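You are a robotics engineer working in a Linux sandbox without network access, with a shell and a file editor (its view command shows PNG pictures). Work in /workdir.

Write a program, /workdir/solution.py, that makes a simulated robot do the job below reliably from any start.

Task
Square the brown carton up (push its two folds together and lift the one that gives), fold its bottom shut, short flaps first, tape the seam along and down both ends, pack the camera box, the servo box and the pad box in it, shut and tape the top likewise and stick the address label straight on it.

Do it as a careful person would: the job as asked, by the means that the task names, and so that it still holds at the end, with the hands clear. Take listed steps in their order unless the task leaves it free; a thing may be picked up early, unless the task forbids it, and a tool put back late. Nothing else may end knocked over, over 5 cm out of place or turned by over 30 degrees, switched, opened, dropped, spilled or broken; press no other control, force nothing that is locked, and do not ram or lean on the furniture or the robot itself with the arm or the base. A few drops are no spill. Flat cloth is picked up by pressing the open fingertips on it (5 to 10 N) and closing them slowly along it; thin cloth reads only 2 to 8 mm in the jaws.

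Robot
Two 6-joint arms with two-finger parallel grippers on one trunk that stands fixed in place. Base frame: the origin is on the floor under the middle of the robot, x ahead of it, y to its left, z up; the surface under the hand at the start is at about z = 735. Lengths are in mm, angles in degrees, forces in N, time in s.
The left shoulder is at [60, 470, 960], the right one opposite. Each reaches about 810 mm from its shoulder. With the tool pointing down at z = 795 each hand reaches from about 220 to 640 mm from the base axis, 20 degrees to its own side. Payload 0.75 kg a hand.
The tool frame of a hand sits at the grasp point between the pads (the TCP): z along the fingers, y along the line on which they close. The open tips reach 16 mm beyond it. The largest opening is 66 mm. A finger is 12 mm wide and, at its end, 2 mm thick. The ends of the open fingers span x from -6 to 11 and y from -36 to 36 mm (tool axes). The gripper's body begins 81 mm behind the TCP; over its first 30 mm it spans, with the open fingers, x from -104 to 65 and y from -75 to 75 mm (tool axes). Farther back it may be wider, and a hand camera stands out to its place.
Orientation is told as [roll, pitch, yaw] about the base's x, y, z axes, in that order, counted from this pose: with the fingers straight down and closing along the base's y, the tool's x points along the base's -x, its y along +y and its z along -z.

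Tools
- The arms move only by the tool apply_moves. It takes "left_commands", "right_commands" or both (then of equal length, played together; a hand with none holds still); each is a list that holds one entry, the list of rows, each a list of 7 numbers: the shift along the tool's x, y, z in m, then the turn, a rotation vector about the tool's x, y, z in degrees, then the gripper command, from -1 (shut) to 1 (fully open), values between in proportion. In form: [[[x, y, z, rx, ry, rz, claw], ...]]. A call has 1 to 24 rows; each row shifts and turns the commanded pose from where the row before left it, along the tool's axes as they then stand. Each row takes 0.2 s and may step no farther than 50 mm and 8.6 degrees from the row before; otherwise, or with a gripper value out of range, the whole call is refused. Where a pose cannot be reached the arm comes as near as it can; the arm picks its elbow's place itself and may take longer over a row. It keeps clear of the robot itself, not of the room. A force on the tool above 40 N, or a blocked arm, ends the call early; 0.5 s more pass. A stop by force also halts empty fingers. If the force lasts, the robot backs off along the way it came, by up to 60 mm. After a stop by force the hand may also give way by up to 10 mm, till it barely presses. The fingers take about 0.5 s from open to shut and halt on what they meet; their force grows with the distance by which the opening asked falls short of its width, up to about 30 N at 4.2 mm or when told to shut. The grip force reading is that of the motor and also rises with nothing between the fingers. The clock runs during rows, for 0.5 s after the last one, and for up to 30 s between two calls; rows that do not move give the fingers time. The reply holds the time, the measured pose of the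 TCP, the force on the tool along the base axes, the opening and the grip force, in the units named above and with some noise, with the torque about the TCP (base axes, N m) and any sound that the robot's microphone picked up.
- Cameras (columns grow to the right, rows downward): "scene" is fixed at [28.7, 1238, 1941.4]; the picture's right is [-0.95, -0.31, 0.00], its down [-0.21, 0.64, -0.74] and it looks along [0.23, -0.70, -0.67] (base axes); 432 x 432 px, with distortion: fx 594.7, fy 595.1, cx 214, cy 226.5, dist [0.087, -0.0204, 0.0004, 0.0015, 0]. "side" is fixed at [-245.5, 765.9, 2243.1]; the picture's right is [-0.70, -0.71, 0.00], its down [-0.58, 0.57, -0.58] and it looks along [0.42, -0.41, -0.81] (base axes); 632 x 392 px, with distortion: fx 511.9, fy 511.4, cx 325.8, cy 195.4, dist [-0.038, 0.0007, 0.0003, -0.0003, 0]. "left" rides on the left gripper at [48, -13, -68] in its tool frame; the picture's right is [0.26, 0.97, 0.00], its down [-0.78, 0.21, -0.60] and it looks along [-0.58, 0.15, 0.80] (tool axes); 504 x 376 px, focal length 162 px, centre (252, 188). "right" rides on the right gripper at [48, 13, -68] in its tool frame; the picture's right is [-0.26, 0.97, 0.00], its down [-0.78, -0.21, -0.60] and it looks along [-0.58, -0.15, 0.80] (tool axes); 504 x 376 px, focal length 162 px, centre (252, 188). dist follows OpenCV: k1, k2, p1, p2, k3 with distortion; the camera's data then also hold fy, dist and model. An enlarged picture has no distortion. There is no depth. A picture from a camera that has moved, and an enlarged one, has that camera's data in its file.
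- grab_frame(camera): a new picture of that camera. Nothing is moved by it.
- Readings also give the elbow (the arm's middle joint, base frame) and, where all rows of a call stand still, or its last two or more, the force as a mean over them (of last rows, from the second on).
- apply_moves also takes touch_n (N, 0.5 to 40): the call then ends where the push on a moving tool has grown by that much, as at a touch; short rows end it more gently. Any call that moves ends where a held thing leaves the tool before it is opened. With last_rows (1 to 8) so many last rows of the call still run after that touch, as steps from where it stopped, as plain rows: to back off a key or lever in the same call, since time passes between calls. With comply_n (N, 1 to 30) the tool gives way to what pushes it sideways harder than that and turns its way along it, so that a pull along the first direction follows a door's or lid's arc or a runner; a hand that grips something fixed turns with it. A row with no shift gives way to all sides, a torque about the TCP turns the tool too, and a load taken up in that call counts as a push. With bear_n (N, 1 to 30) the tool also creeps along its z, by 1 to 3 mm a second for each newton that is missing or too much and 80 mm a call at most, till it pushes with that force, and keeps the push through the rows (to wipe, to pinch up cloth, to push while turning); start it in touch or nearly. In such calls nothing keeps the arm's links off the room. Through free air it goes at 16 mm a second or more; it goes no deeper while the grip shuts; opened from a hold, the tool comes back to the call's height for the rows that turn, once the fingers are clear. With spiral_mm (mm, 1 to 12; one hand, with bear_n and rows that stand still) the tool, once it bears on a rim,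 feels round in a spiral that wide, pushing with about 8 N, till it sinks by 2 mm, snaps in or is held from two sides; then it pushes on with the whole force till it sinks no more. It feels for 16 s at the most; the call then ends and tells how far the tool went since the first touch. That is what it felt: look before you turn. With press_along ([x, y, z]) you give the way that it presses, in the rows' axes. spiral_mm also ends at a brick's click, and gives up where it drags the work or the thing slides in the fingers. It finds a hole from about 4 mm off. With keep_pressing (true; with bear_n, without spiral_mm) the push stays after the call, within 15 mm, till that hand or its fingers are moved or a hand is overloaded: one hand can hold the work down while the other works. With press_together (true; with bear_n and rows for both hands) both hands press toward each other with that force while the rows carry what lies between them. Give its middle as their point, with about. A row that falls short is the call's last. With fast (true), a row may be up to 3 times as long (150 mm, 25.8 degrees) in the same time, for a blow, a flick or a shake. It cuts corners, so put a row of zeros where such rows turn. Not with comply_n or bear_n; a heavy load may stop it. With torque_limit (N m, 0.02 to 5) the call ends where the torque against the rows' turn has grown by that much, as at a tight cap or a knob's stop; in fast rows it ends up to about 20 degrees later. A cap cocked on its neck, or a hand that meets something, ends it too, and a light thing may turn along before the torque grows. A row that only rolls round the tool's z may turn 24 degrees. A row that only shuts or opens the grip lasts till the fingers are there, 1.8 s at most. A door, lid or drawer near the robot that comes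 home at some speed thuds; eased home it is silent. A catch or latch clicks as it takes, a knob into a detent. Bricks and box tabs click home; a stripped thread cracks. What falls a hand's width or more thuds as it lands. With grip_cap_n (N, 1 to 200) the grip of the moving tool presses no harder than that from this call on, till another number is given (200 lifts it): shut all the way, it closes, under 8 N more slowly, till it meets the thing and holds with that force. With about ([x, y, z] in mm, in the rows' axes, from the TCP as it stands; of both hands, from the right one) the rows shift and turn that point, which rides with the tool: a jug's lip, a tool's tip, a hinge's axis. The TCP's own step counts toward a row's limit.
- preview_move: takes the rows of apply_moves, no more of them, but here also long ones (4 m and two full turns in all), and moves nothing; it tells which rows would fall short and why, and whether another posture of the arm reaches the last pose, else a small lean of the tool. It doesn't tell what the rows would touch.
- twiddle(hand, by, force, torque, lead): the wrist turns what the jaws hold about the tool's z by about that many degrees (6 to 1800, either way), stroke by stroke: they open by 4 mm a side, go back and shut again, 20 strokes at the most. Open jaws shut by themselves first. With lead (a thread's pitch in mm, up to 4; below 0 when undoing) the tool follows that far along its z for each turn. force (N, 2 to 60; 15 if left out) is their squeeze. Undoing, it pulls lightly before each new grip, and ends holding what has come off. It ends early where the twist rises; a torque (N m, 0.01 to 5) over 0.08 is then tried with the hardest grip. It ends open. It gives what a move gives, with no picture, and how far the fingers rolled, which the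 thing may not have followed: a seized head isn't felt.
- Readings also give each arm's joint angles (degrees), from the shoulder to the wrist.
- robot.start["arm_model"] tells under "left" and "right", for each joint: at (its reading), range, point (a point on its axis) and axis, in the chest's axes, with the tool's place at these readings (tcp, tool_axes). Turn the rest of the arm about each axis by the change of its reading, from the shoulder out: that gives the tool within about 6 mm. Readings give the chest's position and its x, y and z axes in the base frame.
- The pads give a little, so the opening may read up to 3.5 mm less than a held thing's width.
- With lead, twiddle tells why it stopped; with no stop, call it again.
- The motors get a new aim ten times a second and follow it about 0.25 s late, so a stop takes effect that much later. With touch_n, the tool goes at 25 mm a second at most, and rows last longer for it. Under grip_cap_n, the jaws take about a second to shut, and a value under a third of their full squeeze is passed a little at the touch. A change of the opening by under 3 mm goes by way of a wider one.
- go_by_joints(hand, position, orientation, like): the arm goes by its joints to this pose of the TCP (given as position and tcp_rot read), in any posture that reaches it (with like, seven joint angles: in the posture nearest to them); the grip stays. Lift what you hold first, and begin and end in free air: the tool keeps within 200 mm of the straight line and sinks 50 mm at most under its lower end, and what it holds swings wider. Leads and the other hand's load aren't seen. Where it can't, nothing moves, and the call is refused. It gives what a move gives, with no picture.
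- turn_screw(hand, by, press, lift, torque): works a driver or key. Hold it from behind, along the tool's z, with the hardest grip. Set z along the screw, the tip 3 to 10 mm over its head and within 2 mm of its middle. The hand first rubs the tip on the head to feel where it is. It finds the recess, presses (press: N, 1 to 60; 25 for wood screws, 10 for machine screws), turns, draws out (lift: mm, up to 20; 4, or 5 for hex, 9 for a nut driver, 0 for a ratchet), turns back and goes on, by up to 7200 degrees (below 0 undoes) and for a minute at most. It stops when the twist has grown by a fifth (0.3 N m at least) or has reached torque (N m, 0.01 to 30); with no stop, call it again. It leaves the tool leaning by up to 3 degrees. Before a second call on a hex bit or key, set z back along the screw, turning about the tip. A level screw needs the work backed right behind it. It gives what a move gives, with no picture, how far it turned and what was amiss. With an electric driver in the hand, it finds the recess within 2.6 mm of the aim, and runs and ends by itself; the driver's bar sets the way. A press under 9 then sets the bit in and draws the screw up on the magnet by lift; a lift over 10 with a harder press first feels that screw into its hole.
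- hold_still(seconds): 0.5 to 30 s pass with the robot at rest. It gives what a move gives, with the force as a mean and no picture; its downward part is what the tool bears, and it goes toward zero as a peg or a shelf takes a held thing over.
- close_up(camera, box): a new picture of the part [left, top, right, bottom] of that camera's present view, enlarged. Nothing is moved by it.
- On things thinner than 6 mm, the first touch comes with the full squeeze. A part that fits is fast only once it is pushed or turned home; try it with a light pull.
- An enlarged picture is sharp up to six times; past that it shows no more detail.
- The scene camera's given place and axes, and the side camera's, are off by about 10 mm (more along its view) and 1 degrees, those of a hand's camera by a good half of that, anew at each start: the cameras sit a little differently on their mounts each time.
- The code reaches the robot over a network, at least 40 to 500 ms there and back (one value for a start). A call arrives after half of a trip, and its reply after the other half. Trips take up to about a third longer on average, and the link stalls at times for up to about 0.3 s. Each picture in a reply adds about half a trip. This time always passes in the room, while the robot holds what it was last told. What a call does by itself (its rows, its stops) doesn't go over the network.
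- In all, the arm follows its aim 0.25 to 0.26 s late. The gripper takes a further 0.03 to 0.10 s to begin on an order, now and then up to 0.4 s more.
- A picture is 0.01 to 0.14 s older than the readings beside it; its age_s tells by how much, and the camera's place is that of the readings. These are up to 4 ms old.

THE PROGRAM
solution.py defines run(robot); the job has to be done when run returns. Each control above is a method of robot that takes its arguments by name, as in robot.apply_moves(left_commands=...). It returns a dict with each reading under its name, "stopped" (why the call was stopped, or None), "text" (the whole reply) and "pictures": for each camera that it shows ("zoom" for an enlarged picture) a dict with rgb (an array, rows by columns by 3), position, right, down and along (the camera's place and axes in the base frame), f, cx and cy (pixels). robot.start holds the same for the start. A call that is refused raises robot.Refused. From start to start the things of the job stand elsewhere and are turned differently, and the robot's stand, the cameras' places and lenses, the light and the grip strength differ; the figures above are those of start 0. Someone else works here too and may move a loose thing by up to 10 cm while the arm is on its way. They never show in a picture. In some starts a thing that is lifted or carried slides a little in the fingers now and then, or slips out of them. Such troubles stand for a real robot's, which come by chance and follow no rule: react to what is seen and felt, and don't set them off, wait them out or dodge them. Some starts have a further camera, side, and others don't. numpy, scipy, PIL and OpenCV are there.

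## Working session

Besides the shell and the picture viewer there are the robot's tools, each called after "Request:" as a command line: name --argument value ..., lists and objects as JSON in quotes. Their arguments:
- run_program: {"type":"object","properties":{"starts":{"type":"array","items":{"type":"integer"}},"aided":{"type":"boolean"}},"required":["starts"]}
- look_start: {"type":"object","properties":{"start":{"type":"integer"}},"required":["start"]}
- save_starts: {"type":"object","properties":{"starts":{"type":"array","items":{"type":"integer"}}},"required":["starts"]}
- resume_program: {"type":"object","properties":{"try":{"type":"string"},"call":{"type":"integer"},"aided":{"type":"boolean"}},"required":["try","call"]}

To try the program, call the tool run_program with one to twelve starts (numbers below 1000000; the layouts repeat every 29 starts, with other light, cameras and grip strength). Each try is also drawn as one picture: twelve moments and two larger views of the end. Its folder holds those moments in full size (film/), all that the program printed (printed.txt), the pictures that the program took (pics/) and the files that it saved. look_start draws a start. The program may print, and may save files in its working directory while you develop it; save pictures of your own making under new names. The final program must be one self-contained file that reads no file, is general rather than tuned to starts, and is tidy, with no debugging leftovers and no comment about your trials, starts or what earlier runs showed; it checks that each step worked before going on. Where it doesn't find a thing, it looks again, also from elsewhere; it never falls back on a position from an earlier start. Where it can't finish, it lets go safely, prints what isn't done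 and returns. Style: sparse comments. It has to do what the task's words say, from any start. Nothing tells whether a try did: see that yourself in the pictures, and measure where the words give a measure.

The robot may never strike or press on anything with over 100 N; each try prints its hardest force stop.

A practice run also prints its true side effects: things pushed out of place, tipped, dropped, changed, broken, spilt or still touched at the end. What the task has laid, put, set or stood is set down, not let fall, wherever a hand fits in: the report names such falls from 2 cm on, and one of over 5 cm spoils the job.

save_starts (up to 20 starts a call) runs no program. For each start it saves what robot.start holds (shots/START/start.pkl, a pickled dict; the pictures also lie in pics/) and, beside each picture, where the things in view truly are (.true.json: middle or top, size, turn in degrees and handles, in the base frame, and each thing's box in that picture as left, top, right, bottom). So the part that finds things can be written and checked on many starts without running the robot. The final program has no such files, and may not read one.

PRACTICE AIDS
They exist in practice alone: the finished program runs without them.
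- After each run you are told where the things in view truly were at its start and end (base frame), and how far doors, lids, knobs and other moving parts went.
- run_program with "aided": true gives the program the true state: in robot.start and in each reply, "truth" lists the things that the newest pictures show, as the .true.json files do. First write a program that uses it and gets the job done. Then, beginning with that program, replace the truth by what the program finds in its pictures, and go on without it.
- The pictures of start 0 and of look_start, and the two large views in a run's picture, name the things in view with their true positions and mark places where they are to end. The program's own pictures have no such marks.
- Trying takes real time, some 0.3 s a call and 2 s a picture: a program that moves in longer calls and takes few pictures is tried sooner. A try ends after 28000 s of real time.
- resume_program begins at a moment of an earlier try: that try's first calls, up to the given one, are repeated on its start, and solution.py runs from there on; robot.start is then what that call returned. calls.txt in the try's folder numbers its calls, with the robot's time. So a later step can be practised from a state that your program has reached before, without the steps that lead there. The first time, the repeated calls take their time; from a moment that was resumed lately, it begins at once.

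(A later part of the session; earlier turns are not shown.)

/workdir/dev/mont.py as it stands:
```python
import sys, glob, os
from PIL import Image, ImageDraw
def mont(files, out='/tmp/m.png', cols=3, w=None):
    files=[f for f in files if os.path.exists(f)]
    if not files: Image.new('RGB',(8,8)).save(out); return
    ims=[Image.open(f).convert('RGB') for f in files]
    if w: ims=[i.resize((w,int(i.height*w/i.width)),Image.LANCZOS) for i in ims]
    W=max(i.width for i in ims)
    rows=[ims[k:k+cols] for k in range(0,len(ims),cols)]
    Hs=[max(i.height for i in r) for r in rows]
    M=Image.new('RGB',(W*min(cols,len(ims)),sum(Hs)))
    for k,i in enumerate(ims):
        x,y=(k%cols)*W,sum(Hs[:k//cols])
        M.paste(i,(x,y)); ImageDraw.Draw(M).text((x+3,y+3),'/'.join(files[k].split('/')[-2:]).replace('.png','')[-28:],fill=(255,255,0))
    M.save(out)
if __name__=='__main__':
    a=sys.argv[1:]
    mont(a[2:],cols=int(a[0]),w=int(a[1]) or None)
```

Request:
run_program --starts '[19,23,3,12]' --aided true

```text
start 19: the program ran to its end; ended at 122 s after 107 calls; force stops 0; side effects: none; picture: runs/112_start19/film.png
truly, at the start (base frame, mm): brown carton middle [485.0, 75.0, 737.0], turned -90.0 degrees; camera box middle [444.0, 256.0, 752.0], turned -41.0 degrees; brown carton inside top [440.0, 75.0, 813.0], turned -90.0 degrees; servo box middle [398.0, 371.0, 755.0], turned 128.0 degrees; pad box middle [620.0, 265.0, 751.0], turned 98.0 degrees; address label middle [453.0, -435.0, 810.0], turned -90.0 degrees; brown carton left bottom flap middle [400.0, 110.0, 743.0], turned to 0.0 degrees (shut 90.0, open 0.0); brown carton left wall middle [485.0, 110.0, 743.0], turned to 2.0 degrees (shut 90.0, open 0.0);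 ball of twine middle [485.0, 520.0, 770.0], turned -90.0 degrees; brown carton back bottom flap middle [396.0, -75.0, 746.0], turned to 0.0 degrees (shut 90.0, open 0.0); brown carton right bottom flap middle [400.0, -110.0, 739.0], turned to -0.0 degrees (shut 90.0, open 0.0); brown carton front bottom flap middle [396.0, 75.0, 737.0], turned to 0.0 degrees (shut 90.0, open 0.0); brown carton left top flap middle [570.0, 110.0, 743.0], turned to 0.0 degrees (shut 90.0, open 0.0); brown carton back wall middle [485.0, -75.0, 746.0], turned to 178.0 degrees (shut 90.0, open 0.0); brown carton front top flap middle [574.0, 75.0, 737.0], turned to 0.0 degrees (shut 90.0, open 0.0); brown carton right wall middle [485.0, -110.0, 739.0], turned to 2.0 degrees (shut 90.0, open 0.0)
truly, at the end (base frame, mm): brown carton middle [485.0, 75.0, 737.0], turned -90.0 degrees; camera box middle [444.0, 256.0, 752.0], turned -41.0 degrees; brown carton inside top [440.0, 75.0, 813.0], turned -90.0 degrees; servo box middle [398.0, 371.0, 755.0], turned 128.0 degrees; pad box middle [620.0, 265.0, 751.0], turned 98.0 degrees; address label middle [453.0, -435.0, 810.0], turned -90.0 degrees; red tape gun middle [500.0, -348.0, 781.0], turned 8.0 degrees; label feeder middle [486.0, -435.0, 772.0], turned -90.0 degrees; ball of twine middle [485.0, 520.0, 770.0], turned -90.0 degrees; brown carton left bottom flap middle [400.0, 110.0, 743.0], turned to 0.0 degrees (shut 90.0, open 0.0); brown carton back bottom flap middle [396.0, -75.0, 746.0], turned to 0.0 degrees (shut 90.0, open 0.0); brown carton left wall middle [485.0, 110.0, 743.0], turned to 2.0 degrees (shut 90.0, open 0.0); brown carton front bottom flap middle [396.0, 75.0, 737.0], turned to 0.0 degrees (shut 90.0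, open 0.0); brown carton right wall middle [485.0, -110.0, 739.0], turned to 2.0 degrees (shut 90.0, open 0.0); brown carton back wall middle [485.0, -75.0, 746.0], turned to 178.0 degrees (shut 90.0, open 0.0); brown carton left top flap middle [570.0, 110.0, 743.0], turned to 0.0 degrees (shut 90.0, open 0.0)
truly, parts that move: brown carton left bottom flap turns from 90 (shut) to 0 (open) degrees: 0 at the start, 0 to 0 on the way, 0 at the end; brown carton left wall turns from 90 (shut) to 0 (open) degrees: 2 at the start, 2 to 2 on the way, 2 at the end; brown carton back bottom flap turns from 90 (shut) to 0 (open) degrees: 0 at the start, 0 to 0 on the way, 0 at the end; brown carton right bottom flap turns from 90 (shut) to 0 (open) degrees: -0 at the start, -0 to -0 on the way, -0 at the end; brown carton front bottom flap turns from 90 (shut) to 0 (open) degrees: 0 at the start, 0 to 0 on the way, 0 at the end; brown carton left top flap turns from 90 (shut) to 0 (open) degrees: 0 at the start, 0 to 0 on the way, 0 at the end; brown carton back wall turns from 90 (shut) to 0 (open) degrees: 178 at the start, 178 to 178 on the way, 178 at the end; brown carton front top flap turns from 90 (shut) to 0 (open) degrees: 0 at the start, 0 to 0 on the way, 0 at the end

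start 23: the program ran to its end; ended at 181 s after 157 calls; force stops 0; side effects: none; picture: runs/112_start23/film.png
truly, at the start (base frame, mm): brown carton middle [397.0, 222.0, 737.0], turned -80.0 degrees; camera box middle [572.0, 284.0, 752.0], turned -74.0 degrees; brown carton inside top [353.0, 214.0, 813.0], turned -80.0 degrees; servo box middle [384.0, 491.0, 755.0], turned 76.0 degrees; pad box middle [681.0, 379.0, 751.0], turned 173.0 degrees; address label middle [539.0, -349.0, 810.0], turned -127.0 degrees; brown carton back bottom flap middle [334.0, 59.0, 746.0], turned to 0.0 degrees (shut 90.0, open 0.0); brown carton back wall middle [422.0, 74.0, 746.0], turned to 178.0 degrees (shut 90.0, open 0.0); brown carton front bottom flap middle [309.0, 207.0, 737.0], turned to 0.0 degrees (shut 90.0, open 0.0); brown carton left bottom flap middle [307.0, 242.0, 743.0], turned to 0.0 degrees (shut 90.0, open 0.0); brown carton back top flap middle [510.0, 89.0, 746.0], turned to 0.0 degrees (shut 90.0, open 0.0); brown carton left wall middle [391.0, 257.0, 743.0], turned to 2.0 degrees (shut 90.0, open 0.0); red tape gun middle [493.0, -156.0, 764.0], turned -6.0 degrees; brown carton front top flap middle [484.0, 237.0, 737.0], turned to 0.0 degrees (shut 90.0, open 0.0); brown carton left top flap middle [475.0, 271.0, 743.0], turned to 0.0 degrees (shut 90.0, open 0.0); ball of twine middle [485.0, 620.0, 770.0], turned -90.0 degrees
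truly, at the end (base frame, mm): brown carton middle [397.0, 222.0, 737.0], turned -80.0 degrees; camera box middle [572.0, 284.0, 752.0], turned -74.0 degrees; brown carton inside top [353.0, 214.0, 813.0], turned -80.0 degrees; servo box middle [384.0, 491.0, 755.0], turned 76.0 degrees; pad box middle [681.0, 379.0, 751.0], turned 173.0 degrees; address label middle [539.0, -349.0, 810.0], turned -127.0 degrees; brown carton left bottom flap middle [307.0, 242.0, 743.0], turned to 0.0 degrees (shut 90.0, open 0.0); brown carton left wall middle [391.0, 257.0, 743.0], turned to 2.0 degrees (shut 90.0, open 0.0); brown carton front bottom flap middle [309.0, 207.0, 737.0], turned to 0.0 degrees (shut 90.0, open 0.0); brown carton left top flap middle [475.0, 271.0, 743.0], turned to 0.0 degrees (shut 90.0, open 0.0); brown carton front top flap middle [484.0, 237.0, 737.0], turned to 0.0 degrees (shut 90.0, open 0.0); label feeder middle [565.0, -369.0, 772.0], turned -127.0 degrees; brown carton back bottom flap middle [334.0, 59.0, 746.0], turned to 0.0 degrees (shut 90.0, open 0.0); brown carton back wall middle [422.0, 74.0, 746.0], turned to 178.0 degrees (shut 90.0, open 0.0); brown carton back top flap middle [510.0, 89.0, 746.0], turned to 0.0 degrees (shut 90.0, open 0.0); brown carton right bottom flap middle [344.0, 25.0, 739.0], turned to -0.0 degrees (shut 90.0, open 0.0)
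truly, parts that move: brown carton back bottom flap turns from 90 (shut) to 0 (open) degrees: 0 at the start, 0 to 0 on the way, 0 at the end; brown carton back wall turns from 90 (shut) to 0 (open) degrees: 178 at the start, 178 to 178 on the way, 178 at the end; brown carton front bottom flap turns from 90 (shut) to 0 (open) degrees: 0 at the start, 0 to 0 on the way, 0 at the end; brown carton left bottom flap turns from 90 (shut) to 0 (open) degrees: 0 at the start, 0 to 0 on the way, 0 at the end; brown carton back top flap turns from 90 (shut) to 0 (open) degrees: 0 at the start, 0 to 0 on the way, 0 at the end; brown carton left wall turns from 90 (shut) to 0 (open) degrees: 2 at the start, 2 to 2 on the way, 2 at the end; brown carton front top flap turns from 90 (shut) to 0 (open) degrees: 0 at the start, 0 to 0 on the way, 0 at the end; brown carton left top flap turns from 90 (shut) to 0 (open) degrees: 0 at the start, 0 to 0 on the way, 0 at the end

start 3: the program ran to its end; ended at 165 s after 142 calls; force stops 0; side effects: none; picture: runs/112_start3/film.png
truly, at the start (base frame, mm): brown carton middle [396.0, 57.0, 737.0], turned -76.0 degrees; camera box middle [627.0, 90.0, 752.0], turned 59.0 degrees; brown carton inside top [353.0, 46.0, 813.0], turned -76.0 degrees; servo box middle [348.0, 297.0, 755.0], turned -35.0 degrees; pad box middle [458.0, 318.0, 751.0], turned 67.0 degrees; address label middle [378.0, -461.0, 810.0], turned -71.0 degrees; brown carton back bottom flap middle [346.0, -110.0, 746.0], turned to 0.0 degrees (shut 90.0, open 0.0); brown carton back wall middle [432.0, -88.0, 746.0], turned to 178.0 degrees (shut 90.0, open 0.0); brown carton front bottom flap middle [310.0, 35.0, 737.0],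 turned to 0.0 degrees (shut 90.0, open 0.0); brown carton left wall middle [387.0, 91.0, 743.0], turned to 2.0 degrees (shut 90.0, open 0.0); brown carton left bottom flap middle [305.0, 71.0, 743.0], turned to 0.0 degrees (shut 90.0, open 0.0); brown carton left top flap middle [470.0, 112.0, 743.0], turned to 0.0 degrees (shut 90.0, open 0.0); brown carton back top flap middle [518.0, -67.0, 746.0], turned to 0.0 degrees (shut 90.0, open 0.0); brown carton front top flap middle [482.0, 78.0, 737.0], turned to 0.0 degrees (shut 90.0, open 0.0); red tape gun middle [482.0, -271.0, 764.0], turned 4.0 degrees; ball of twine middle [485.0, 520.0, 770.0], turned -90.0 degrees
truly, at the end (base frame, mm): brown carton middle [395.0, 63.0, 737.0], turned -77.0 degrees; camera box middle [627.0, 90.0, 752.0], turned 59.0 degrees; brown carton inside top [351.0, 53.0, 813.0], turned -77.0 degrees; servo box middle [348.0, 297.0, 755.0], turned -35.0 degrees; pad box middle [458.0, 318.0, 751.0], turned 67.0 degrees; address label middle [378.0, -461.0, 810.0], turned -71.0 degrees; label feeder middle [409.0, -450.0, 772.0], turned -71.0 degrees; brown carton back bottom flap middle [342.0, -103.0, 746.0], turned to 0.2 degrees (shut 90.0, open 0.0); ball of twine middle [485.0, 520.0, 770.0], turned -90.0 degrees; brown carton left wall middle [387.0, 97.0, 743.0], turned to 2.0 degrees (shut 90.0, open 0.0); brown carton left bottom flap middle [304.0, 78.0, 743.0], turned to -0.1 degrees (shut 90.0, open 0.0); brown carton left top flap middle [470.0, 116.0, 744.0], turned to -0.4 degrees (shut 90.0, open 0.0); brown carton back wall middle [429.0, -83.0, 746.0], turned to 178.0 degrees (shut 90.0, open 0.0); red tape gun middle [630.0, -413.0, 762.0], turned -167.0 degrees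; brown carton front bottom flap middle [308.0, 43.0, 737.0], turned to 0.2 degrees (shut 90.0, open 0.0); brown carton front top flap middle [481.0, 83.0, 737.0], turned to 0.8 degrees (shut 90.0, open 0.0)
truly, parts that move: brown carton back bottom flap turns from 90 (shut) to 0 (open) degrees: 0 at the start, 0 to 0.2 on the way, 0.2 at the end; brown carton back wall turns from 90 (shut) to 0 (open) degrees: 178 at the start, 178 to 178 on the way, 178 at the end; brown carton front bottom flap turns from 90 (shut) to 0 (open) degrees: 0 at the start, 0 to 0.2 on the way, 0.2 at the end; brown carton left wall turns from 90 (shut) to 0 (open) degrees: 2 at the start, 2 to 2 on the way, 2 at the end; brown carton left bottom flap turns from 90 (shut) to 0 (open) degrees: 0 at the start, -0.1 to 0 on the way, -0.1 at the end; brown carton left top flap turns from 90 (shut) to 0 (open) degrees: 0 at the start, -0.4 to 0 on the way, -0.4 at the end; brown carton back top flap turns from 90 (shut) to 0 (open) degrees: 0 at the start, 0 to 0.1 on the way, 0.1 at the end; brown carton front top flap turns from 90 (shut) to 0 (open) degrees: 0 at the start, 0 to 0.8 on the way, 0.8 at the end

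start 12: the program ran to its end; ended at 143 s after 123 calls; force stops 0; side effects: none; picture: runs/112_start12/film.png
truly, at the start (base frame, mm): brown carton middle [326.0, 100.0, 737.0], turned -69.0 degrees; camera box middle [515.0, 306.0, 752.0], turned -172.0 degrees; brown carton inside top [284.0, 85.0, 813.0], turned -69.0 degrees; servo box middle [312.0, 285.0, 755.0], turned 100.0 degrees; pad box middle [298.0, 437.0, 751.0], turned -41.0 degrees; address label middle [453.0, -420.0, 810.0], turned -101.0 degrees; brown carton back bottom flap middle [297.0, -71.0, 746.0], turned to 0.0 degrees (shut 90.0, open 0.0); brown carton right bottom flap middle [313.0, -103.0, 739.0], turned to -0.0 degrees (shut 90.0, open 0.0); brown carton back wall middle [379.0, -39.0, 746.0], turned to 178.0 degrees (shut 90.0, open 0.0); brown carton right wall middle [392.0, -72.0, 739.0], turned to 2.0 degrees (shut 90.0, open 0.0); brown carton front bottom flap middle [243.0, 69.0, 737.0], turned to 0.0 degrees (shut 90.0, open 0.0); brown carton left bottom flap middle [234.0, 103.0, 743.0], turned to 0.0 degrees (shut 90.0, open 0.0); ball of twine middle [385.0, 570.0, 770.0], turned -90.0 degrees; brown carton back top flap middle [462.0, -8.0, 746.0], turned to 0.0 degrees (shut 90.0, open 0.0); brown carton left wall middle [313.0, 133.0, 743.0], turned to 2.0 degrees (shut 90.0, open 0.0); brown carton left top flap middle [392.0, 164.0, 743.0], turned to 0.0 degrees (shut 90.0, open 0.0)
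truly, at the end (base frame, mm): camera box middle [515.0, 306.0, 752.0], turned -172.0 degrees; brown carton inside top [284.0, 85.0, 813.0], turned -69.0 degrees; servo box middle [312.0, 285.0, 755.0], turned 100.0 degrees; pad box middle [298.0, 437.0, 751.0], turned -41.0 degrees; address label middle [453.0, -420.0, 810.0], turned -101.0 degrees; label feeder middle [485.0, -426.0, 772.0], turned -101.0 degrees; brown carton left top flap middle [392.0, 164.0, 743.0], turned to 0.0 degrees (shut 90.0, open 0.0); brown carton left wall middle [313.0, 133.0, 743.0], turned to 2.0 degrees (shut 90.0, open 0.0); brown carton front top flap middle [409.0, 132.0, 737.0], turned to 0.0 degrees (shut 90.0, open 0.0); brown carton right bottom flap middle [313.0, -103.0, 739.0], turned to -0.0 degrees (shut 90.0, open 0.0); ball of twine middle [385.0, 570.0, 770.0], turned -90.0 degrees; brown carton left bottom flap middle [234.0, 103.0, 743.0], turned to 0.0 degrees (shut 90.0, open 0.0); brown carton back bottom flap middle [297.0, -71.0, 746.0], turned to 0.0 degrees (shut 90.0, open 0.0); brown carton front bottom flap middle [243.0, 69.0, 737.0], turned to 0.0 degrees (shut 90.0, open 0.0); brown carton back wall middle [379.0, -39.0, 746.0], turned to 178.0 degrees (shut 90.0, open 0.0); brown carton back top flap middle [462.0, -8.0, 746.0], turned to 0.0 degrees (shut 90.0, open 0.0)
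truly, parts that move: brown carton back bottom flap turns from 90 (shut) to 0 (open) degrees: 0 at the start, 0 to 0 on the way, 0 at the end; brown carton right bottom flap turns from 90 (shut) to 0 (open) degrees: -0 at the start, -0 to -0 on the way, -0 at the end; brown carton back wall turns from 90 (shut) to 0 (open) degrees: 178 at the start, 178 to 178 on the way, 178 at the end; brown carton right wall turns from 90 (shut) to 0 (open) degrees: 2 at the start, 2 to 2 on the way, 2 at the end; brown carton front bottom flap turns from 90 (shut) to 0 (open) degrees: 0 at the start, 0 to 0 on the way, 0 at the end; brown carton left bottom flap turns from 90 (shut) to 0 (open) degrees: 0 at the start, 0 to 0 on the way, 0 at the end; brown carton back top flap turns from 90 (shut) to 0 (open) degrees: 0 at the start, 0 to 0 on the way, 0 at the end; brown carton left wall turns from 90 (shut) to 0 (open) degrees: 2 at the start, 2 to 2 on the way, 2 at the end
```

```bash
cd /workdir; for s in 19 23 3 12; do echo "--- $s"; sed -n '/gun test/,$p' runs/112_start$s/log.txt | grep -v '^  \. \|     fit' | cut -c1-200; done; python3 dev/mont.py 4 430 $(for s in 19 23 3 12; do ls runs/112_start$s/film/11_*; done)
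```

```text
--- 19
===== 17 gun test
   find tape gun (496 -289 2.3) TRUE [494.0, -286.0, 764.0] 2.0 tilt 0
TROUBLE stopped in row 2 (right hand): the held thing left the tool; the commanded pose is now the measured one ['send:738', 'check:728']
   >> lost ([500.0, -348.0, 781.0], 8.0, 90, 0)
--- 23
===== 17 gun test
   find tape gun (510 -212 -6.3) TRUE [508.0, -215.0, 764.0] -7.0 tilt 0
===== drop 0 30 34
   TROUBLE in gun_grip the tape gun has slipped out of the fingers
   >> fallen ([708.0, -343.0, 784.0], 148.0, 90, 5)
   sight tape gun 0.00 None TRUE [708.0, -343.0, 784.0] 148.0 tilt 90
   sight gun on its reel 0.00 None TRUE [708.0, -343.0, 784.0] 148.0 tilt 90
   sight gun on its roller 0.00 None TRUE [708.0, -343.0, 784.0] 148.0 tilt 90
   sight tape gun 0.00 None TRUE [708.0, -343.0, 784.0] 148.0 tilt 90
   sight tape gun 0.00 None TRUE [708.0, -343.0, 784.0] 148.0 tilt 90
   sight tape gun 0.00 None 
   sight tape gun 0.00 None TRUE [708.0, -343.0, 784.0] 148.0 tilt 90
   sight tape gun 0.00 None TRUE [708.0, -343.0, 784.0] 148.0 tilt 90
   sight tape gun 0.00 None TRUE [708.0, -343.0, 784.0] 148.0 tilt 90
   TROUBLE in find the tape gun is nowhere to be seen
TROUBLE the tape gun is nowhere to be seen ['fetch_gun:1833', 'g:2222', 'find:1371']
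   >> lost ([708.0, -343.0, 784.0], 148.0, 90, 4)
--- 3
===== 17 gun test
   find tape gun (480 -277 3.9) TRUE [482.0, -271.0, 764.0] 4.0 tilt 0
===== drop 0 31 36
   TROUBLE in gun_grip the tape gun has slipped out of the fingers
   >> fallen ([630.0, -413.0, 762.0], -167.0, 176, 0)
   sight tape gun 0.00 None TRUE [630.0, -413.0, 762.0] -167.0 tilt 176
   sight gun on its reel 0.00 None TRUE [630.0, -413.0, 762.0] -167.0 tilt 176
   sight gun on its roller 0.00 None TRUE [630.0, -413.0, 762.0] -167.0 tilt 176
   sight tape gun 0.00 None TRUE [630.0, -413.0, 762.0] -167.0 tilt 176
   sight tape gun 0.00 None TRUE [630.0, -413.0, 762.0] -167.0 tilt 176
   sight tape gun 0.00 None TRUE [630.0, -413.0, 762.0] -167.0 tilt 176
   sight tape gun 0.00 None TRUE [630.0, -413.0, 762.0] -167.0 tilt 176
   sight tape gun 0.00 None TRUE [630.0, -413.0, 762.0] -167.0 tilt 176
   sight tape gun 0.00 None TRUE [630.0, -413.0, 762.0] -167.0 tilt 176
   TROUBLE in find the tape gun is nowhere to be seen
TROUBLE the tape gun is nowhere to be seen ['fetch_gun:1833', 'g:2222', 'find:1371']
   >> lost ([630.0, -413.0, 762.0], -167.0, 176, 0)
--- 12
===== 17 gun test
   find tape gun (461 -250 8.3) TRUE [461.0, -243.0, 764.0] 9.0 tilt 0
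===== drop 0 34 37
   TROUBLE in gun_grip the tape gun has slipped out of the fingers
   >> fallen ([731.0, -175.0, 764.0], 167.0, 0, 5)
   sight tape gun 2.03 (738 -184 165.7) 
   sight gun on its reel 0.00 None 
   sight gun on its roller 0.00 None 
   sight tape gun 1.98 (735 -185 165.6) 
   find tape gun (735 -185 165.6) 
   find tape gun (737 -186 165.2) TRUE [731.0, -175.0, 764.0] 167.0 tilt 0
TROUBLE the right hand cannot reach [ 752. -188.  790.] ['fetch_gun:1837', 'haul_gun:1818', 'grip_gun:1841', 'go:750']
   >> lost ([731.0, -175.0, 764.0], 167.0, 0, 5)
```

View /tmp/m.png

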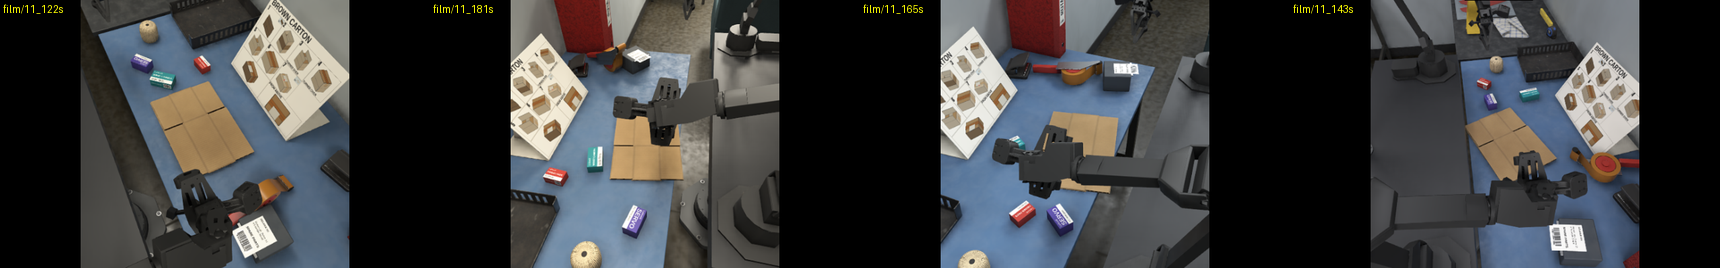

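```bash
cd /workdir; sed -n '/gun test/,$p' runs/112_start19/log.txt | grep -v '     fit' | cut -c1-220 | head -20; echo; for f in runs/1{0[0-9],1[01]}_start*/log.txt; do echo -n "$(echo $f | cut -d/ -f2): "; grep -o 'in_hand sag [-0-9.]* \[[^]]*\] force [0-9.]*' $f | awk '{s=s" "$3; f=$NF} END{print "F="f, s}' | tr -d '\n' | cut -c1-150; echo -n " | "; grep -c 'slipped\|left the tool' $f; done 2>/dev/null | grep -v 'F= '
```

```text
===== 17 gun test
  . 87 100s a  r [ 340 -340 1020] e[-1.8 -1.4  0.1] r0.3 F[2 2 0] o39.7   
  . 88 102s g  r [ 409 -314  950] e[0.5 0.6 0. ] r0.3 F[-4 -2 -1] o39.7   
  . 89 104s g  r [ 462 -305  848] e[ 0.8 -0.3 -0.1] r0.2 F[-5 -2  1] o39.7   
   find tape gun (496 -289 2.3) TRUE [494.0, -286.0, 764.0] 2.0 tilt 0
  . 93 106s a  r [ 461 -306  788] e[ 0.8 -0.3 -0.9] r0.3 F[1 0 1] o39.7   
  . 94 107s a  r [ 461 -306  758] e[-0.8 -1.4 -0.1] r0.2 F[ 1 -1  2] o39.7   
  . 95 109s a  r [ 461 -306  758] e[-1.  -1.8 -0.7] r0.3 F[-2 -1  6] o21.9   
  . 96 111s a  r [ 461 -306  938] e[ 1.  -1.6  6.8] r1.1 F[ 0  0 -3] o0.0 HEARD thud  
  . 97 112s a  r [ 550 -244 1142] e[ -88.1  -64.2 -192.5] r132.2 F[-3 -1 -1] o0.0  STOP stopped in row 2 (right hand): the held thing left the tool; the commanded pose is now the measured one 
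TROUBLE stopped in row 2 (right hand): the held thing left the tool; the commanded pose is now the measured one ['send:738', 'check:728']
  . 98 113s a  r [ 462 -308  950] e[4.3 0.8 3.7] r1.0 F[-2 -1 -2] o0.0   
  . 99 114s a  l [ 332  342 1092] e[-2.   0.7  4.4] r1.1 F[-1  0 -3] o65.9   
  . 100 116s g  l [ 330  320 1040] e[0.3 0.5 0.2] r0.4 F[1 1 2] o65.9   
  . 101 118s g  r [ 386 -323  989] e[-0.8 -0.4  0.8] r0.3 F[5 1 0] o0.0   
  . 102 120s g  r [ 330 -320 1040] e[-0.7  0.2  0.4] r0.3 F[4 1 1] o0.0   
  . 103 121s a  r [ 330 -320 1040] e[-1.1 -0.6  0.9] r0.3 F[4 2 1] o66.0   
   >> lost ([500.0, -348.0, 781.0], 8.0, 90, 0)

 | 0
 | 0
 | 0
 | 0
 | 4
 | 0
 | 2
 | 2
 | 0
 | 0
105_start12: F=33.4  41.8 49.3 48.9 47.6 47.5 47.2 47.2 47.2 47.2 38.5 38.5 5.5 5.5 5.5 8.7 8.7 20.3 2.4 2.4 2.1 5.9 5.9 21.3
 | 0
105_start15: F=22.8  8.8 8.8 8.8 8.8 5.5 8.6 8.6 14.2 13.6 49.6 25.5 25.5 25.6 25.6 25.6 19.8 12.0 0.1 0.1 0.1 5.9 7.0 29.4
 | 0
105_start5: F=21.8  50.6 50.6 31.1 20.4 13.0 -0.7 -0.7 -0.7 4.4 4.4 50.5 50.6 50.6 28.4 16.4 10.8 2.9 1.8 1.8 6.0 6.0 51.0
 | 0
105_start9: F=33.1  5.8 15.4 15.4 15.4 15.4 15.4 15.4 15.9 14.7 14.7 13.4 24.6 6.0 6.0 6.0 8.4 8.4 14.0 15.0 15.0 15.0 15.0 15.0 15.0 15.0 15.0 13.6 13.6 15.5 20.
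 | 0
 | 0
106_start36: F=30.9  45.1 13.9 12.7 2.0 2.0 2.0 4.5 3.4 49.6 17.1 19.7 12.1 2.9 2.9 2.9 6.3 4.9 47.9
 | 2
106_start40: F=33.0  8.8 28.3 25.9 22.1 10.4 5.3 5.3 5.3 8.6 8.6 35.7 22.7 22.7 22.7 13.2 5.7 5.7 5.7 8.2 8.2 45.3
 | 0
106_start42: F=24.7  9.0 9.0 9.0 9.0 7.3 8.8 7.8 13.7 13.7 44.1 7.1 7.1 7.1 12.2 12.2 45.5
 | 0
106_start45: F=33.1  14.4 14.4 12.6 11.3 5.3 7.0 7.0 10.4 10.4 38.7 8.6 8.6 6.2 8.2 8.2 11.1 11.1 26.9
 | 2
106_start47: F=26.3  4.8 4.8 4.8 9.2 9.2 27.5 5.6 5.6 5.6 10.3 8.8 50.4
 | 0
107_start31: F=33.1  36.1 28.5 16.8 9.6 0.8 -2.2 -2.2 1.4 -0.7 47.1 34.7 28.4 18.5 8.4 1.0 -1.9 -1.9 3.1 3.4 28.2
 | 0
107_start32: F=20.7  49.4 35.5 21.4 15.2 7.6 7.5 7.5 12.8 12.8 53.4 49.5 37.6 27.3 18.2 10.9 2.4 2.0 2.4 9.3 11.3 50.4
 | 4
107_start33: F=32.2  8.8 6.4 6.4 6.4 9.3 9.3 36.6 8.0 8.0 8.0 2.2 7.9 8.2 10.5 10.5 15.7
 | 0
107_start43: F=22.3  48.5 26.1 19.4 10.1 1.9 0.9 1.5 4.4 5.9 56.9 49.6 35.0 15.4 15.4 6.6 6.6 6.6 11.5 11.3 54.5
 | 2
107_start46: F=32.5  22.5 24.8 16.7 12.1 5.5 5.5 4.3 6.8 5.5 30.3 36.5 24.7 19.3 6.4 6.4 5.0 8.3 8.3 34.0
 | 0
107_start47: F=26.0  10.0 9.5 10.5 5.9 9.0 9.0 13.8 13.8 48.9 8.9 8.9 8.9 8.9 2.0 2.0 2.0 6.5 7.0 33.5
 | 0
 | 0
 | 0
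 | 0
 | 1
111_start19: F=25.4  20.8 28.1 10.7 10.7 4.6 3.9 7.0 11.9 12.8 14.7
 | 0
111_start23: F=32.9  2.8 5.6 8.3 1.4 1.9 11.8 11.8 6.2 6.2 1.3 6.9
 | 0
111_start36: F=31.5  47.9 52.7 44.7 47.8 13.5 22.2 50.8 57.2 45.5 49.5
 | 0
```

```bash
cd /workdir; grep -H 'left the tool\|has slipped' runs/*/log.txt runs/*/printed.txt | grep -v "TROUBLE in" | cut -c1-210 | tail -40; ls runs | wc -l; grep -l 'tape the top' runs/*/log.txt | wc -l
```

```text
runs/081_start0/log.txt:  . 568 904s a  l [ 330  320 1040] e[-2.3  0.2  1.4] r0.3 F[0 0 0] o0.0  STOP stopped in row 1 (right hand): the held thing left the tool; the commanded pose is now the measured one 
runs/081_start0/log.txt:   TROUBLE stopped in row 1 (right hand): the held thing left the tool; the commanded pose is now the measured one ['stick_label:1749', 'approach:1140', 'jaws:767']
runs/082_start0/log.txt:  . 576 907s a  l [ 330  320 1040] e[-2.8  0.3  0.7] r0.4 F[ 0 -1 -1] o0.2  STOP stopped in row 1 (right hand): the held thing left the tool; the commanded pose is now the measured one 
runs/082_start0/log.txt:   TROUBLE stopped in row 1 (right hand): the held thing left the tool; the commanded pose is now the measured one ['stick_label:1779', 'lay_label:1759', 'approach:1143']
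runs/087_start10/log.txt:  . 166 242s a  l [383 340 836] e[  5.   -5.9 -20.3] r1.0 F[0 3 2] o0.0  STOP stopped in row 5 (right hand): the held thing left the tool; the commanded pose is now the measured one 
runs/089_start12/log.txt:  . 160 200s a  l [372 284 836] e[  0.3  -8.9 -24.5] r0.7 F[-2  2  1] o0.1  STOP stopped in row 5 (right hand): the held thing left the tool; the commanded pose is now the measured one 
runs/089_start2/log.txt:  . 435 635s a  l [469 138 964] e[ 95.7 131.9   6.2] r108.1 F[-7  2 -1] o0.2  STOP stopped in row 10 (left hand): the held thing left the tool; the commanded pose is now the measured one
runs/089_start2/log.txt:   TROUBLE stopped in row 10 (left hand): the held thing left the tool; the commanded pose is now the measured one ['pack:1872', 'go:727', 'send:706']
runs/090_start5/log.txt:  . 436 594s a  r [ 442 -275  816] e[-3.7 -1.  62.5] r15.6 F[3 2 0] o0.0  STOP stopped in row 1 (right hand): the held thing left the tool; the commanded pose is now the measured one 
runs/090_start5/log.txt:   TROUBLE stopped in row 1 (right hand): the held thing left the tool; the commanded pose is now the measured one ['tape:2105', 'lower_gun:1705', 'go:727']
runs/091_start12/log.txt:  . 198 201s a  l [374 265 773] e[1.5 0.9 4.5] r0.7 F[-1  0 -1] o0.3 r [375  20 894] e[ 7.3 -5.4  1. ] r0.9 F[2 2 0] o24.5  STOP stopped in row 3 (right hand): the held thing left the t
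runs/091_start12/log.txt:   TROUBLE stopped in row 3 (right hand): the held thing left the tool; the commanded pose is now the measured one ['square:1552', 'bend_past_square:1531', 'go:2113']
runs/098_start5/log.txt:  . 312 417s a  r [ 548 -246 1158] e[-120.4  -29.8 -200.1] r134.5 F[-4 -2  0] o0.2  STOP stopped in row 3 (right hand): the held thing left the tool; the commanded pose is now the measur
runs/098_start5/log.txt:   TROUBLE stopped in row 3 (right hand): the held thing left the tool; the commanded pose is now the measured one ['<lambda>:2179', 'prep:2162', 'take_gun:1744']
runs/103_start12/log.txt:  . 159 181s a  l [376 267 754] e[ 0.6 -3.2 -2.6] r18.1 F[-1  0  0] o0.1 r [375  26 890] e[  -1.2 -113.8  -68.1] r26.6 F[-1  0  1] o22.7  STOP stopped in row 7 (right hand): the held th
runs/103_start12/log.txt:   TROUBLE stopped in row 7 (right hand): the held thing left the tool; the commanded pose is now the measured one ['square:1570', 'bend_past_square:1549', 'go:2173']
runs/103_start12/log.txt:  . 451 604s a  l [366 -12 953] e[ 0.5  1.  -1.1] r0.5 F[-1  0  1] o0.3  STOP stopped in row 23 (left hand): the held thing left the tool; the commanded pose is now the measured one 
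runs/103_start12/log.txt:   TROUBLE stopped in row 23 (left hand): the held thing left the tool; the commanded pose is now the measured one ['pack:1930', 'go:2173', 'go:733']
runs/103_start15/log.txt:  . 223 264s a  l [441 103 917] e[-42.3 225.9 -10.5] r13.0 F[1 0 2] o0.1  STOP stopped in row 10 (right hand): the held thing left the tool; the commanded pose is now the measured one 
runs/103_start15/log.txt:   TROUBLE stopped in row 10 (right hand): the held thing left the tool; the commanded pose is now the measured one ['square:1570', 'bend_past_square:1550', 'go:2173']
runs/103_start5/log.txt:  . 507 704s a  l [413  41 959] e[145.4 206.5 -17.9] r99.9 F[2 0 2] o0.1  STOP stopped in row 8 (left hand): the held thing left the tool; the commanded pose is now the measured one 
runs/103_start5/log.txt:   TROUBLE stopped in row 8 (left hand): the held thing left the tool; the commanded pose is now the measured one ['pack:1930', 'go:2173', 'go:733']
runs/106_start36/log.txt:  . 549 808s a  r [ 470 -262  938] e[  3.3   3.1 -11. ] r2.6 F[1 0 2] o0.0  STOP stopped in row 7 (right hand): the held thing left the tool; the commanded pose is now the measured one 
runs/106_start36/log.txt:   TROUBLE stopped in row 7 (right hand): the held thing left the tool; the commanded pose is now the measured one ['tape:1893', 'take_gun:1799', 'go:750']
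runs/106_start45/log.txt:  . 171 256s a  r [455 -36 887] e[3.3 0.5 0.2] r0.6 F[-4 -3  5] o47.8  STOP stopped in row 4 (right hand): the held thing left the tool; the commanded pose is now the measured one 
runs/106_start45/log.txt:   TROUBLE stopped in row 4 (right hand): the held thing left the tool; the commanded pose is now the measured one ['square:1620', 'bend_past_square:1602', 'go:750']
runs/107_start32/log.txt:  . 490 766s a  l [366 -13 949] e[119.  338.6 -20.1] r18.4 F[1 0 2] o0.3  STOP stopped in row 8 (left hand): the held thing left the tool; the commanded pose is now the measured one 
runs/107_start32/log.txt:   TROUBLE stopped in row 8 (left hand): the held thing left the tool; the commanded pose is now the measured one ['pack:1999', 'go:757', 'send:738']
runs/107_start32/log.txt:  . 708 1135s a  l [ 330  320 1040] e[-2.8 -0.3  4.2] r0.5 F[ 0 -1  1] o0.0  STOP stopped in row 1 (right hand): the held thing left the tool; the commanded pose is now the measured one
runs/107_start32/log.txt:   TROUBLE stopped in row 1 (right hand): the held thing left the tool; the commanded pose is now the measured one ['stick_label:2063', 'lay_label:2043', 'approach:1290']
runs/107_start43/log.txt:  . 491 772s a  l [366 -12 949] e[219.2 360.1   4.8] r10.4 F[-4  1  0] o0.0  STOP stopped in row 9 (left hand): the held thing left the tool; the commanded pose is now the measured one 
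runs/107_start43/log.txt:   TROUBLE stopped in row 9 (left hand): the held thing left the tool; the commanded pose is now the measured one ['pack:1999', 'go:757', 'send:738']
runs/110_start19/log.txt:stopped in row 7 (right hand): the held thing left the tool; the commanded pose is now the measured one
runs/112_start19/log.txt:  . 97 112s a  r [ 550 -244 1142] e[ -88.1  -64.2 -192.5] r132.2 F[-3 -1 -1] o0.0  STOP stopped in row 2 (right hand): the held thing left the tool; the commanded pose is now the measur
runs/112_start19/log.txt:TROUBLE stopped in row 2 (right hand): the held thing left the tool; the commanded pose is now the measured one ['send:738', 'check:728']
runs/107_start32/printed.txt:Trying the step again, as stopped in row 8 (left hand): the held thing left the tool; the commanded pose is now the measured one.
runs/107_start32/printed.txt:Trying the step again, as stopped in row 1 (right hand): the held thing left the tool; the commanded pose is now the measured one.
runs/107_start43/printed.txt:Trying the step again, as stopped in row 9 (left hand): the held thing left the tool; the commanded pose is now the measured one.
runs/109_start19/printed.txt:Trying the step again, as the tape gun has slipped out of the fingers.
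runs/109_start23/printed.txt:Trying the step again, as the tape gun has slipped out of the fingers.
181
34
```

```bash
cd /workdir; cat dev/replay.py; sed -n 108,190p dev/src/b_vision.py; sed -n '/^def fit(/,$p' dev/src/b_vision.py
```

```text
import sys; sys.path.insert(0,'/workdir/dev')
from pl import *
import json,os,re
from PIL import Image
def pics(run):
    calls=[l.split() for l in open(run+'/calls.txt') if l[0].isdigit()]
    ns=[int(c[0]) for c in calls if c[3] in('grab_frame','close_up')]
    fs=[f for f in sorted(glob.glob(run+'/pics/*.png'),key=lambda f:int(os.path.basename(f).split('_')[0])) if not os.path.basename(f).startswith('000')]
    return dict(zip(ns,fs))
def job_of(run,step=1):
    ck=pickle.load(open(run+'/ck_%02d.pkl'%step,'rb')); j=Job.__new__(Job); j.rig=Rig([]); j.rig.slots,j.rig.spread,j.rig.values=ck['_rig']; j.bench=Bench(); j.places={}; j.ck=ck
    return j
def view(j,f,cam=None,q=None):
    d=json.load(open(f[:-3]+'json')); d['rgb']=np.array(Image.open(f).convert('RGB')); name=os.path.basename(f)[:-4].split('_')[1]
    if name=='zoom': return View(j.rig,min(j.ck['_fixed'],key=lambda v:norm(v['mount'][0]-d['position']))['camera'],d)
    R=np.c_[d['right'],d['down'],d['along']]; s=SIDE[name]
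    M=np.c_[(.26*s,.97,0),(-.78,.21*s,-.6),(-.58,.15*s,.8)]; u,_,v=np.linalg.svd(R@M.T); T=u@v
    return View(j.rig,name,d,postures(Pose(name,vec(*d['position'])-T@vec(48,-13*s,-68),T))[0])
if __name__=='__main__':
  for run in sorted(sum([glob.glob('/workdir/runs/%s*'%p) for p in sys.argv[1:]],[])):
    if not os.path.exists(run+'/ck_01.pkl'): continue
    j=job_of(run); P=pics(run); n=int(os.path.basename(sorted(glob.glob(run+'/v*_cal.jpg'))[-1])[1:5])
    views=[view(j,P[k]) for k in range(n+1,n+3+len(j.ck['_fixed']))]
    j.note('carton',Frame(*j.ck['places']['carton'][1:])); log=open(run+'/log.txt').read(); s=os.path.basename(run)+' %d:'%len(views); t=time.time()
    for name in 'tape gun','label',*BOXES:
        p=j.spot(name,views); m=re.search(r'find %s \((.*?)\) (TRUE \[(.*?), (.*?), .*?\] (\S+))?'%name,log)
        if p: j.note(name,p)
        ref=vec(float(m[3]),float(m[4]),float(m[5])+90*(name=='label')) if m[2] else vec(*map(float,m[1].split()))
        s+='  %s %s'%(name[:5],'None' if not p else '%.0f/%.0f'%(norm(ref[:2]-p[:2]),wrap(p.yaw-ref[2],360 if name=='tape gun' else 180)))
    print(s,'%.1fs'%(time.time()-t),flush=True)


# ---------------------------------------------------------------- colours

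def tint(rgb):
    rgb = rgb + 3
    total = rgb.sum(-1)
    return (rgb[..., 0] - rgb[..., 2]) / total, rgb[..., 1] / total - 1 / 3, total


def brown(rgb):
    warm, green, total = tint(rgb)
    return (warm > .085) & (green > -.05) & (green < .04) & (total > 90)


def blue(rgb):
    warm, green, total = tint(rgb)
    return (warm < -.06) & (np.abs(green + .005) < .025) & (total > 90)


def red(rgb):
    warm, green, total = tint(rgb)
    pure = rgb[..., 1] - rgb[..., 2] < .25 * (rgb[..., 0] - rgb[..., 2])
    return (warm > .14) & (green < -.05) & pure & (total > 60)


def rosy(rgb):
    """Red, even in glare."""
    r, g, b = np.moveaxis(rgb, -1, 0)
    return (r - g > .12 * r + 5) & (g - b < .3 * (r - b))


def teal(rgb):
    warm, green, total = tint(rgb)
    return (warm < -.12) & (green > .04) & (total > 50)


def purple(rgb):
    warm, green, total = tint(rgb)
    return (warm < -.1) & (green < -.05) & (total > 50)


def white(rgb):
    warm, green, total = tint(rgb)
    return (np.abs(warm - .01) < .06) & (np.abs(green) < .025) & (total > 430)


def black(rgb):
    return (rgb.sum(-1) < 200) & (np.ptp(rgb, axis=-1) < 8 + .2 * rgb.max(-1))


def glare(rgb):
    return rgb.min(-1) > 215


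def either(*colours):
    return lambda rgb: np.any([colour(rgb) for colour in colours], 0)


def neither(*colours):
    return lambda rgb: ~np.any([colour(rgb) for colour in colours], 0)


class Look(NamedTuple):
    """A thing's telling colour, and the colours inside and outside its outline."""
    colour: Callable
    inside: Callable
    outside: Callable


FLAT_LOOK = Look(brown, brown, blue)
CARTON_LOOK = Look(brown, brown, neither(brown, black))
GUN_LOOK = Look(red, red, neither(red, black))
HELD_GUN = [(GUN_HANDLE + [part], Look(colour, colour, neither(colour, glare)))
            for part, colour in ((GUN_HUB, rosy), (GUN_REEL, either(rosy, brown)))]
LABEL_LOOK = Look(white, white, neither(white))
BOX_LOOKS = {name: Look(colour, either(colour, white), either(blue, brown))
             for name, colour in zip(BOXES, (teal, purple, red))}


# ---------------------------------------------------------------- vision

FIXED_ERRORS = [12, 12, 12, 1, 1, 1]
def fit(views, shape, look, guess, spread, reaches=(16, 8, 4, 2.5), rig=None):
    """Fits the parameters of a shape, and the rig if given, to the edges in the views.

    Returns them with the share of the outline that each view confirms."""
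    guess, x, count = vec(*guess), vec(*guess), len(guess)
    shared = count + (len(rig.values) if rig else 0)
    prior = np.r_[spread, rig.spread if rig else [], PICTURE_ERRORS * len(views)] ** -2.0
    for view in views:
        view.place(np.zeros(6))
    for reach in reaches:
        matches = [view.match(shape(x), look, reach) for view in views]
        for _ in range(3):
            points = edge_points(shape(x))
            slopes = np.stack([edge_points(shape(x + .01 * d)) - points for d in np.eye(count)], -1) / .01
            normal, support = np.diag(prior), np.zeros(len(views))
            gradient = prior * np.concatenate([x - guess, rig.values if rig else []] + [v.slack for v in views])
            for i, (view, (index, edge, across)) in enumerate(zip(views, matches)):
                pixels, depth = view.project(points[index])
                miss, scale = ((pixels - edge) * across).sum(1), view.focal / depth
                pull = np.c_[across * view.focal, -((pixels - view.centre) * across).sum(1)] / depth[:, None] @ view.R.T
                camera = -np.c_[pull, np.radians(np.cross(points[index] - view.position, pull))]
                mount = camera @ view.jacobian()[:, :shared - count]
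                J = np.c_[np.einsum('ni,nij->nj', pull, slopes[index]), mount, camera]
                weight = 1 / (np.maximum(.5, reach / 5 * scale) ** 2 + miss ** 2)
                at = np.r_[:shared, shared + 6 * i:shared + 6 * i + 6]
                normal[np.ix_(at, at)] += J.T @ (J * weight[:, None])
                gradient[at] += J.T @ (weight * miss)
                support[i] = (np.abs(miss) < 2 * scale).sum() / max(view.expected, 20)
            step = -np.linalg.solve(normal, gradient)
            x += step[:count]
            if rig:
                rig.values += step[count:shared]
            for view, change in zip(views, step[shared:].reshape(-1, 6)):
                view.place(view.slack + change)
    return x, support


def strip_contrast(view, middle, normal, across):
    """How much redder a strip through a point of the carton is than the card beside it."""
    view.place(np.zeros(6))
    if unit(view.position - middle) @ normal < .15:
        return 0
    line = middle + np.linspace(-10, 10, 5)[:, None] * np.cross(across, normal)
    strip, card = (view.colours(line + vec(*offsets)[:, None, None] * across).reshape(-1, 3)
                   for offsets in ((-12, -6, 6, 12), (-52, -42, 42, 52)))
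    if brown(card).mean() < .5:
        return 0
    redness = [np.median((rgb[:, 0] - rgb[:, 1]) / (rgb[:, :2].sum(1) + 6)) for rgb in (strip, card[brown(card)])]
    return redness[0] - redness[1]


def scenery(mask):
    """The patches of a mask that run off the far side or the flanks of the grid."""
    _, patches = cv2.connectedComponents(mask.astype('u1'))
    return mask & np.isin(patches, np.r_[patches[-1], patches[:, 0], patches[:, -1]])


def search(views, shape, look, yaws, near, allowed):
    """The place (x, y, yaw) in the allowed cells where a shape's shadow best covers its colour."""
    plane, seen = GRID + near[2] * EZ, []
    for rgb in (view.colours(plane) for view in views):
        beyond = look.colour is red and scenery(red(rgb))
        seen.append(np.where(beyond, 0, .6 * look.inside(rgb) + .4 * look.colour(rgb)).astype('f4'))
    best = []
    for yaw in yaws:
        parts = shape(vec(near[0], near[1], yaw))
        score = np.zeros(plane.shape[:2], 'f4')
        for view, mask in zip(views, seen):
            stamp = np.zeros((141, 141), 'u1')
            for solid, axes, middle in parts:
                rays = solid.corners @ axes.T + middle - view.position
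                shadow = view.position + rays * (near[2] - view.position[2]) / np.minimum(rays[:, 2:], -20)
                cv2.fillConvexPoly(stamp, cv2.convexHull(((shadow - near)[:, 1::-1] / CELL + 70.5).astype('i4')), 1)
            kernel = (2.0 * stamp - cv2.dilate(stamp, np.ones((7, 7), 'u1'))) / max(stamp.sum(), 1)
            score += cv2.filter2D(mask, -1, kernel.astype('f4'), borderType=cv2.BORDER_CONSTANT)
        cell = np.unravel_index(np.where(allowed, score, -9).argmax(), score.shape)
        best.append((score[cell], *plane[cell][:2], yaw))
    return vec(*max(best)[1:])
```

```bash
cd /workdir; for s in 23 3 12; do grep -n 'close_up\|grab_frame' runs/112_start$s/calls.txt | tail -22 | head -8 | cut -c1-100; ls runs/112_start$s/pics/*.png | tail -24 | xargs -n1 basename | tr '\n' ' '; echo; done; ls runs/112_start19/pics/*.png | tail -3
```

```text
127:127 148.6 s close_up
128:128 154.0 s grab_frame
129:129 154.1 s close_up
130:130 154.2 s close_up
132:132 157.3 s grab_frame
133:133 157.5 s close_up
134:134 157.6 s close_up
136:136 161.1 s grab_frame
147_right.png 148_zoom.png 149_zoom.png 150_right.png 152_zoom.png 153_zoom.png 155_right.png 156_zoom.png 157_zoom.png 159_right.png 160_zoom.png 161_zoom.png 164_right.png 165_zoom.png 166_zoom.png 168_right.png 169_zoom.png 170_zoom.png 172_right.png 173_zoom.png 174_zoom.png 180_right.png 181_zoom.png 182_zoom.png 
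110:110 132.0 s close_up
111:111 137.4 s grab_frame
112:112 137.5 s close_up
113:113 137.7 s close_up
115:115 140.6 s grab_frame
116:116 140.8 s close_up
117:117 140.9 s close_up
119:119 144.6 s grab_frame
129_right.png 130_zoom.png 131_zoom.png 132_right.png 134_zoom.png 135_zoom.png 137_right.png 138_zoom.png 139_zoom.png 141_right.png 142_zoom.png 144_zoom.png 146_right.png 147_zoom.png 148_zoom.png 150_right.png 151_zoom.png 152_zoom.png 155_right.png 156_zoom.png 157_zoom.png 162_right.png 164_zoom.png 165_zoom.png 
77:77 79.0 s grab_frame
78:78 79.1 s grab_frame
79:79 79.2 s close_up
80:80 79.4 s close_up
84:84 92.8 s grab_frame
85:85 92.9 s close_up
86:86 93.1 s close_up
100:100 121.3 s grab_frame
089_zoom.png 090_zoom.png 091_left.png 092_right.png 093_zoom.png 094_zoom.png 099_right.png 100_zoom.png 101_zoom.png 119_right.png 120_zoom.png 121_zoom.png 123_right.png 125_zoom.png 126_zoom.png 127_right.png 128_zoom.png 129_zoom.png 133_right.png 134_zoom.png 135_zoom.png 142_right.png 143_zoom.png 144_zoom.png 
runs/112_start19/pics/124_right.png
runs/112_start19/pics/125_zoom.png
runs/112_start19/pics/126_zoom.png
```

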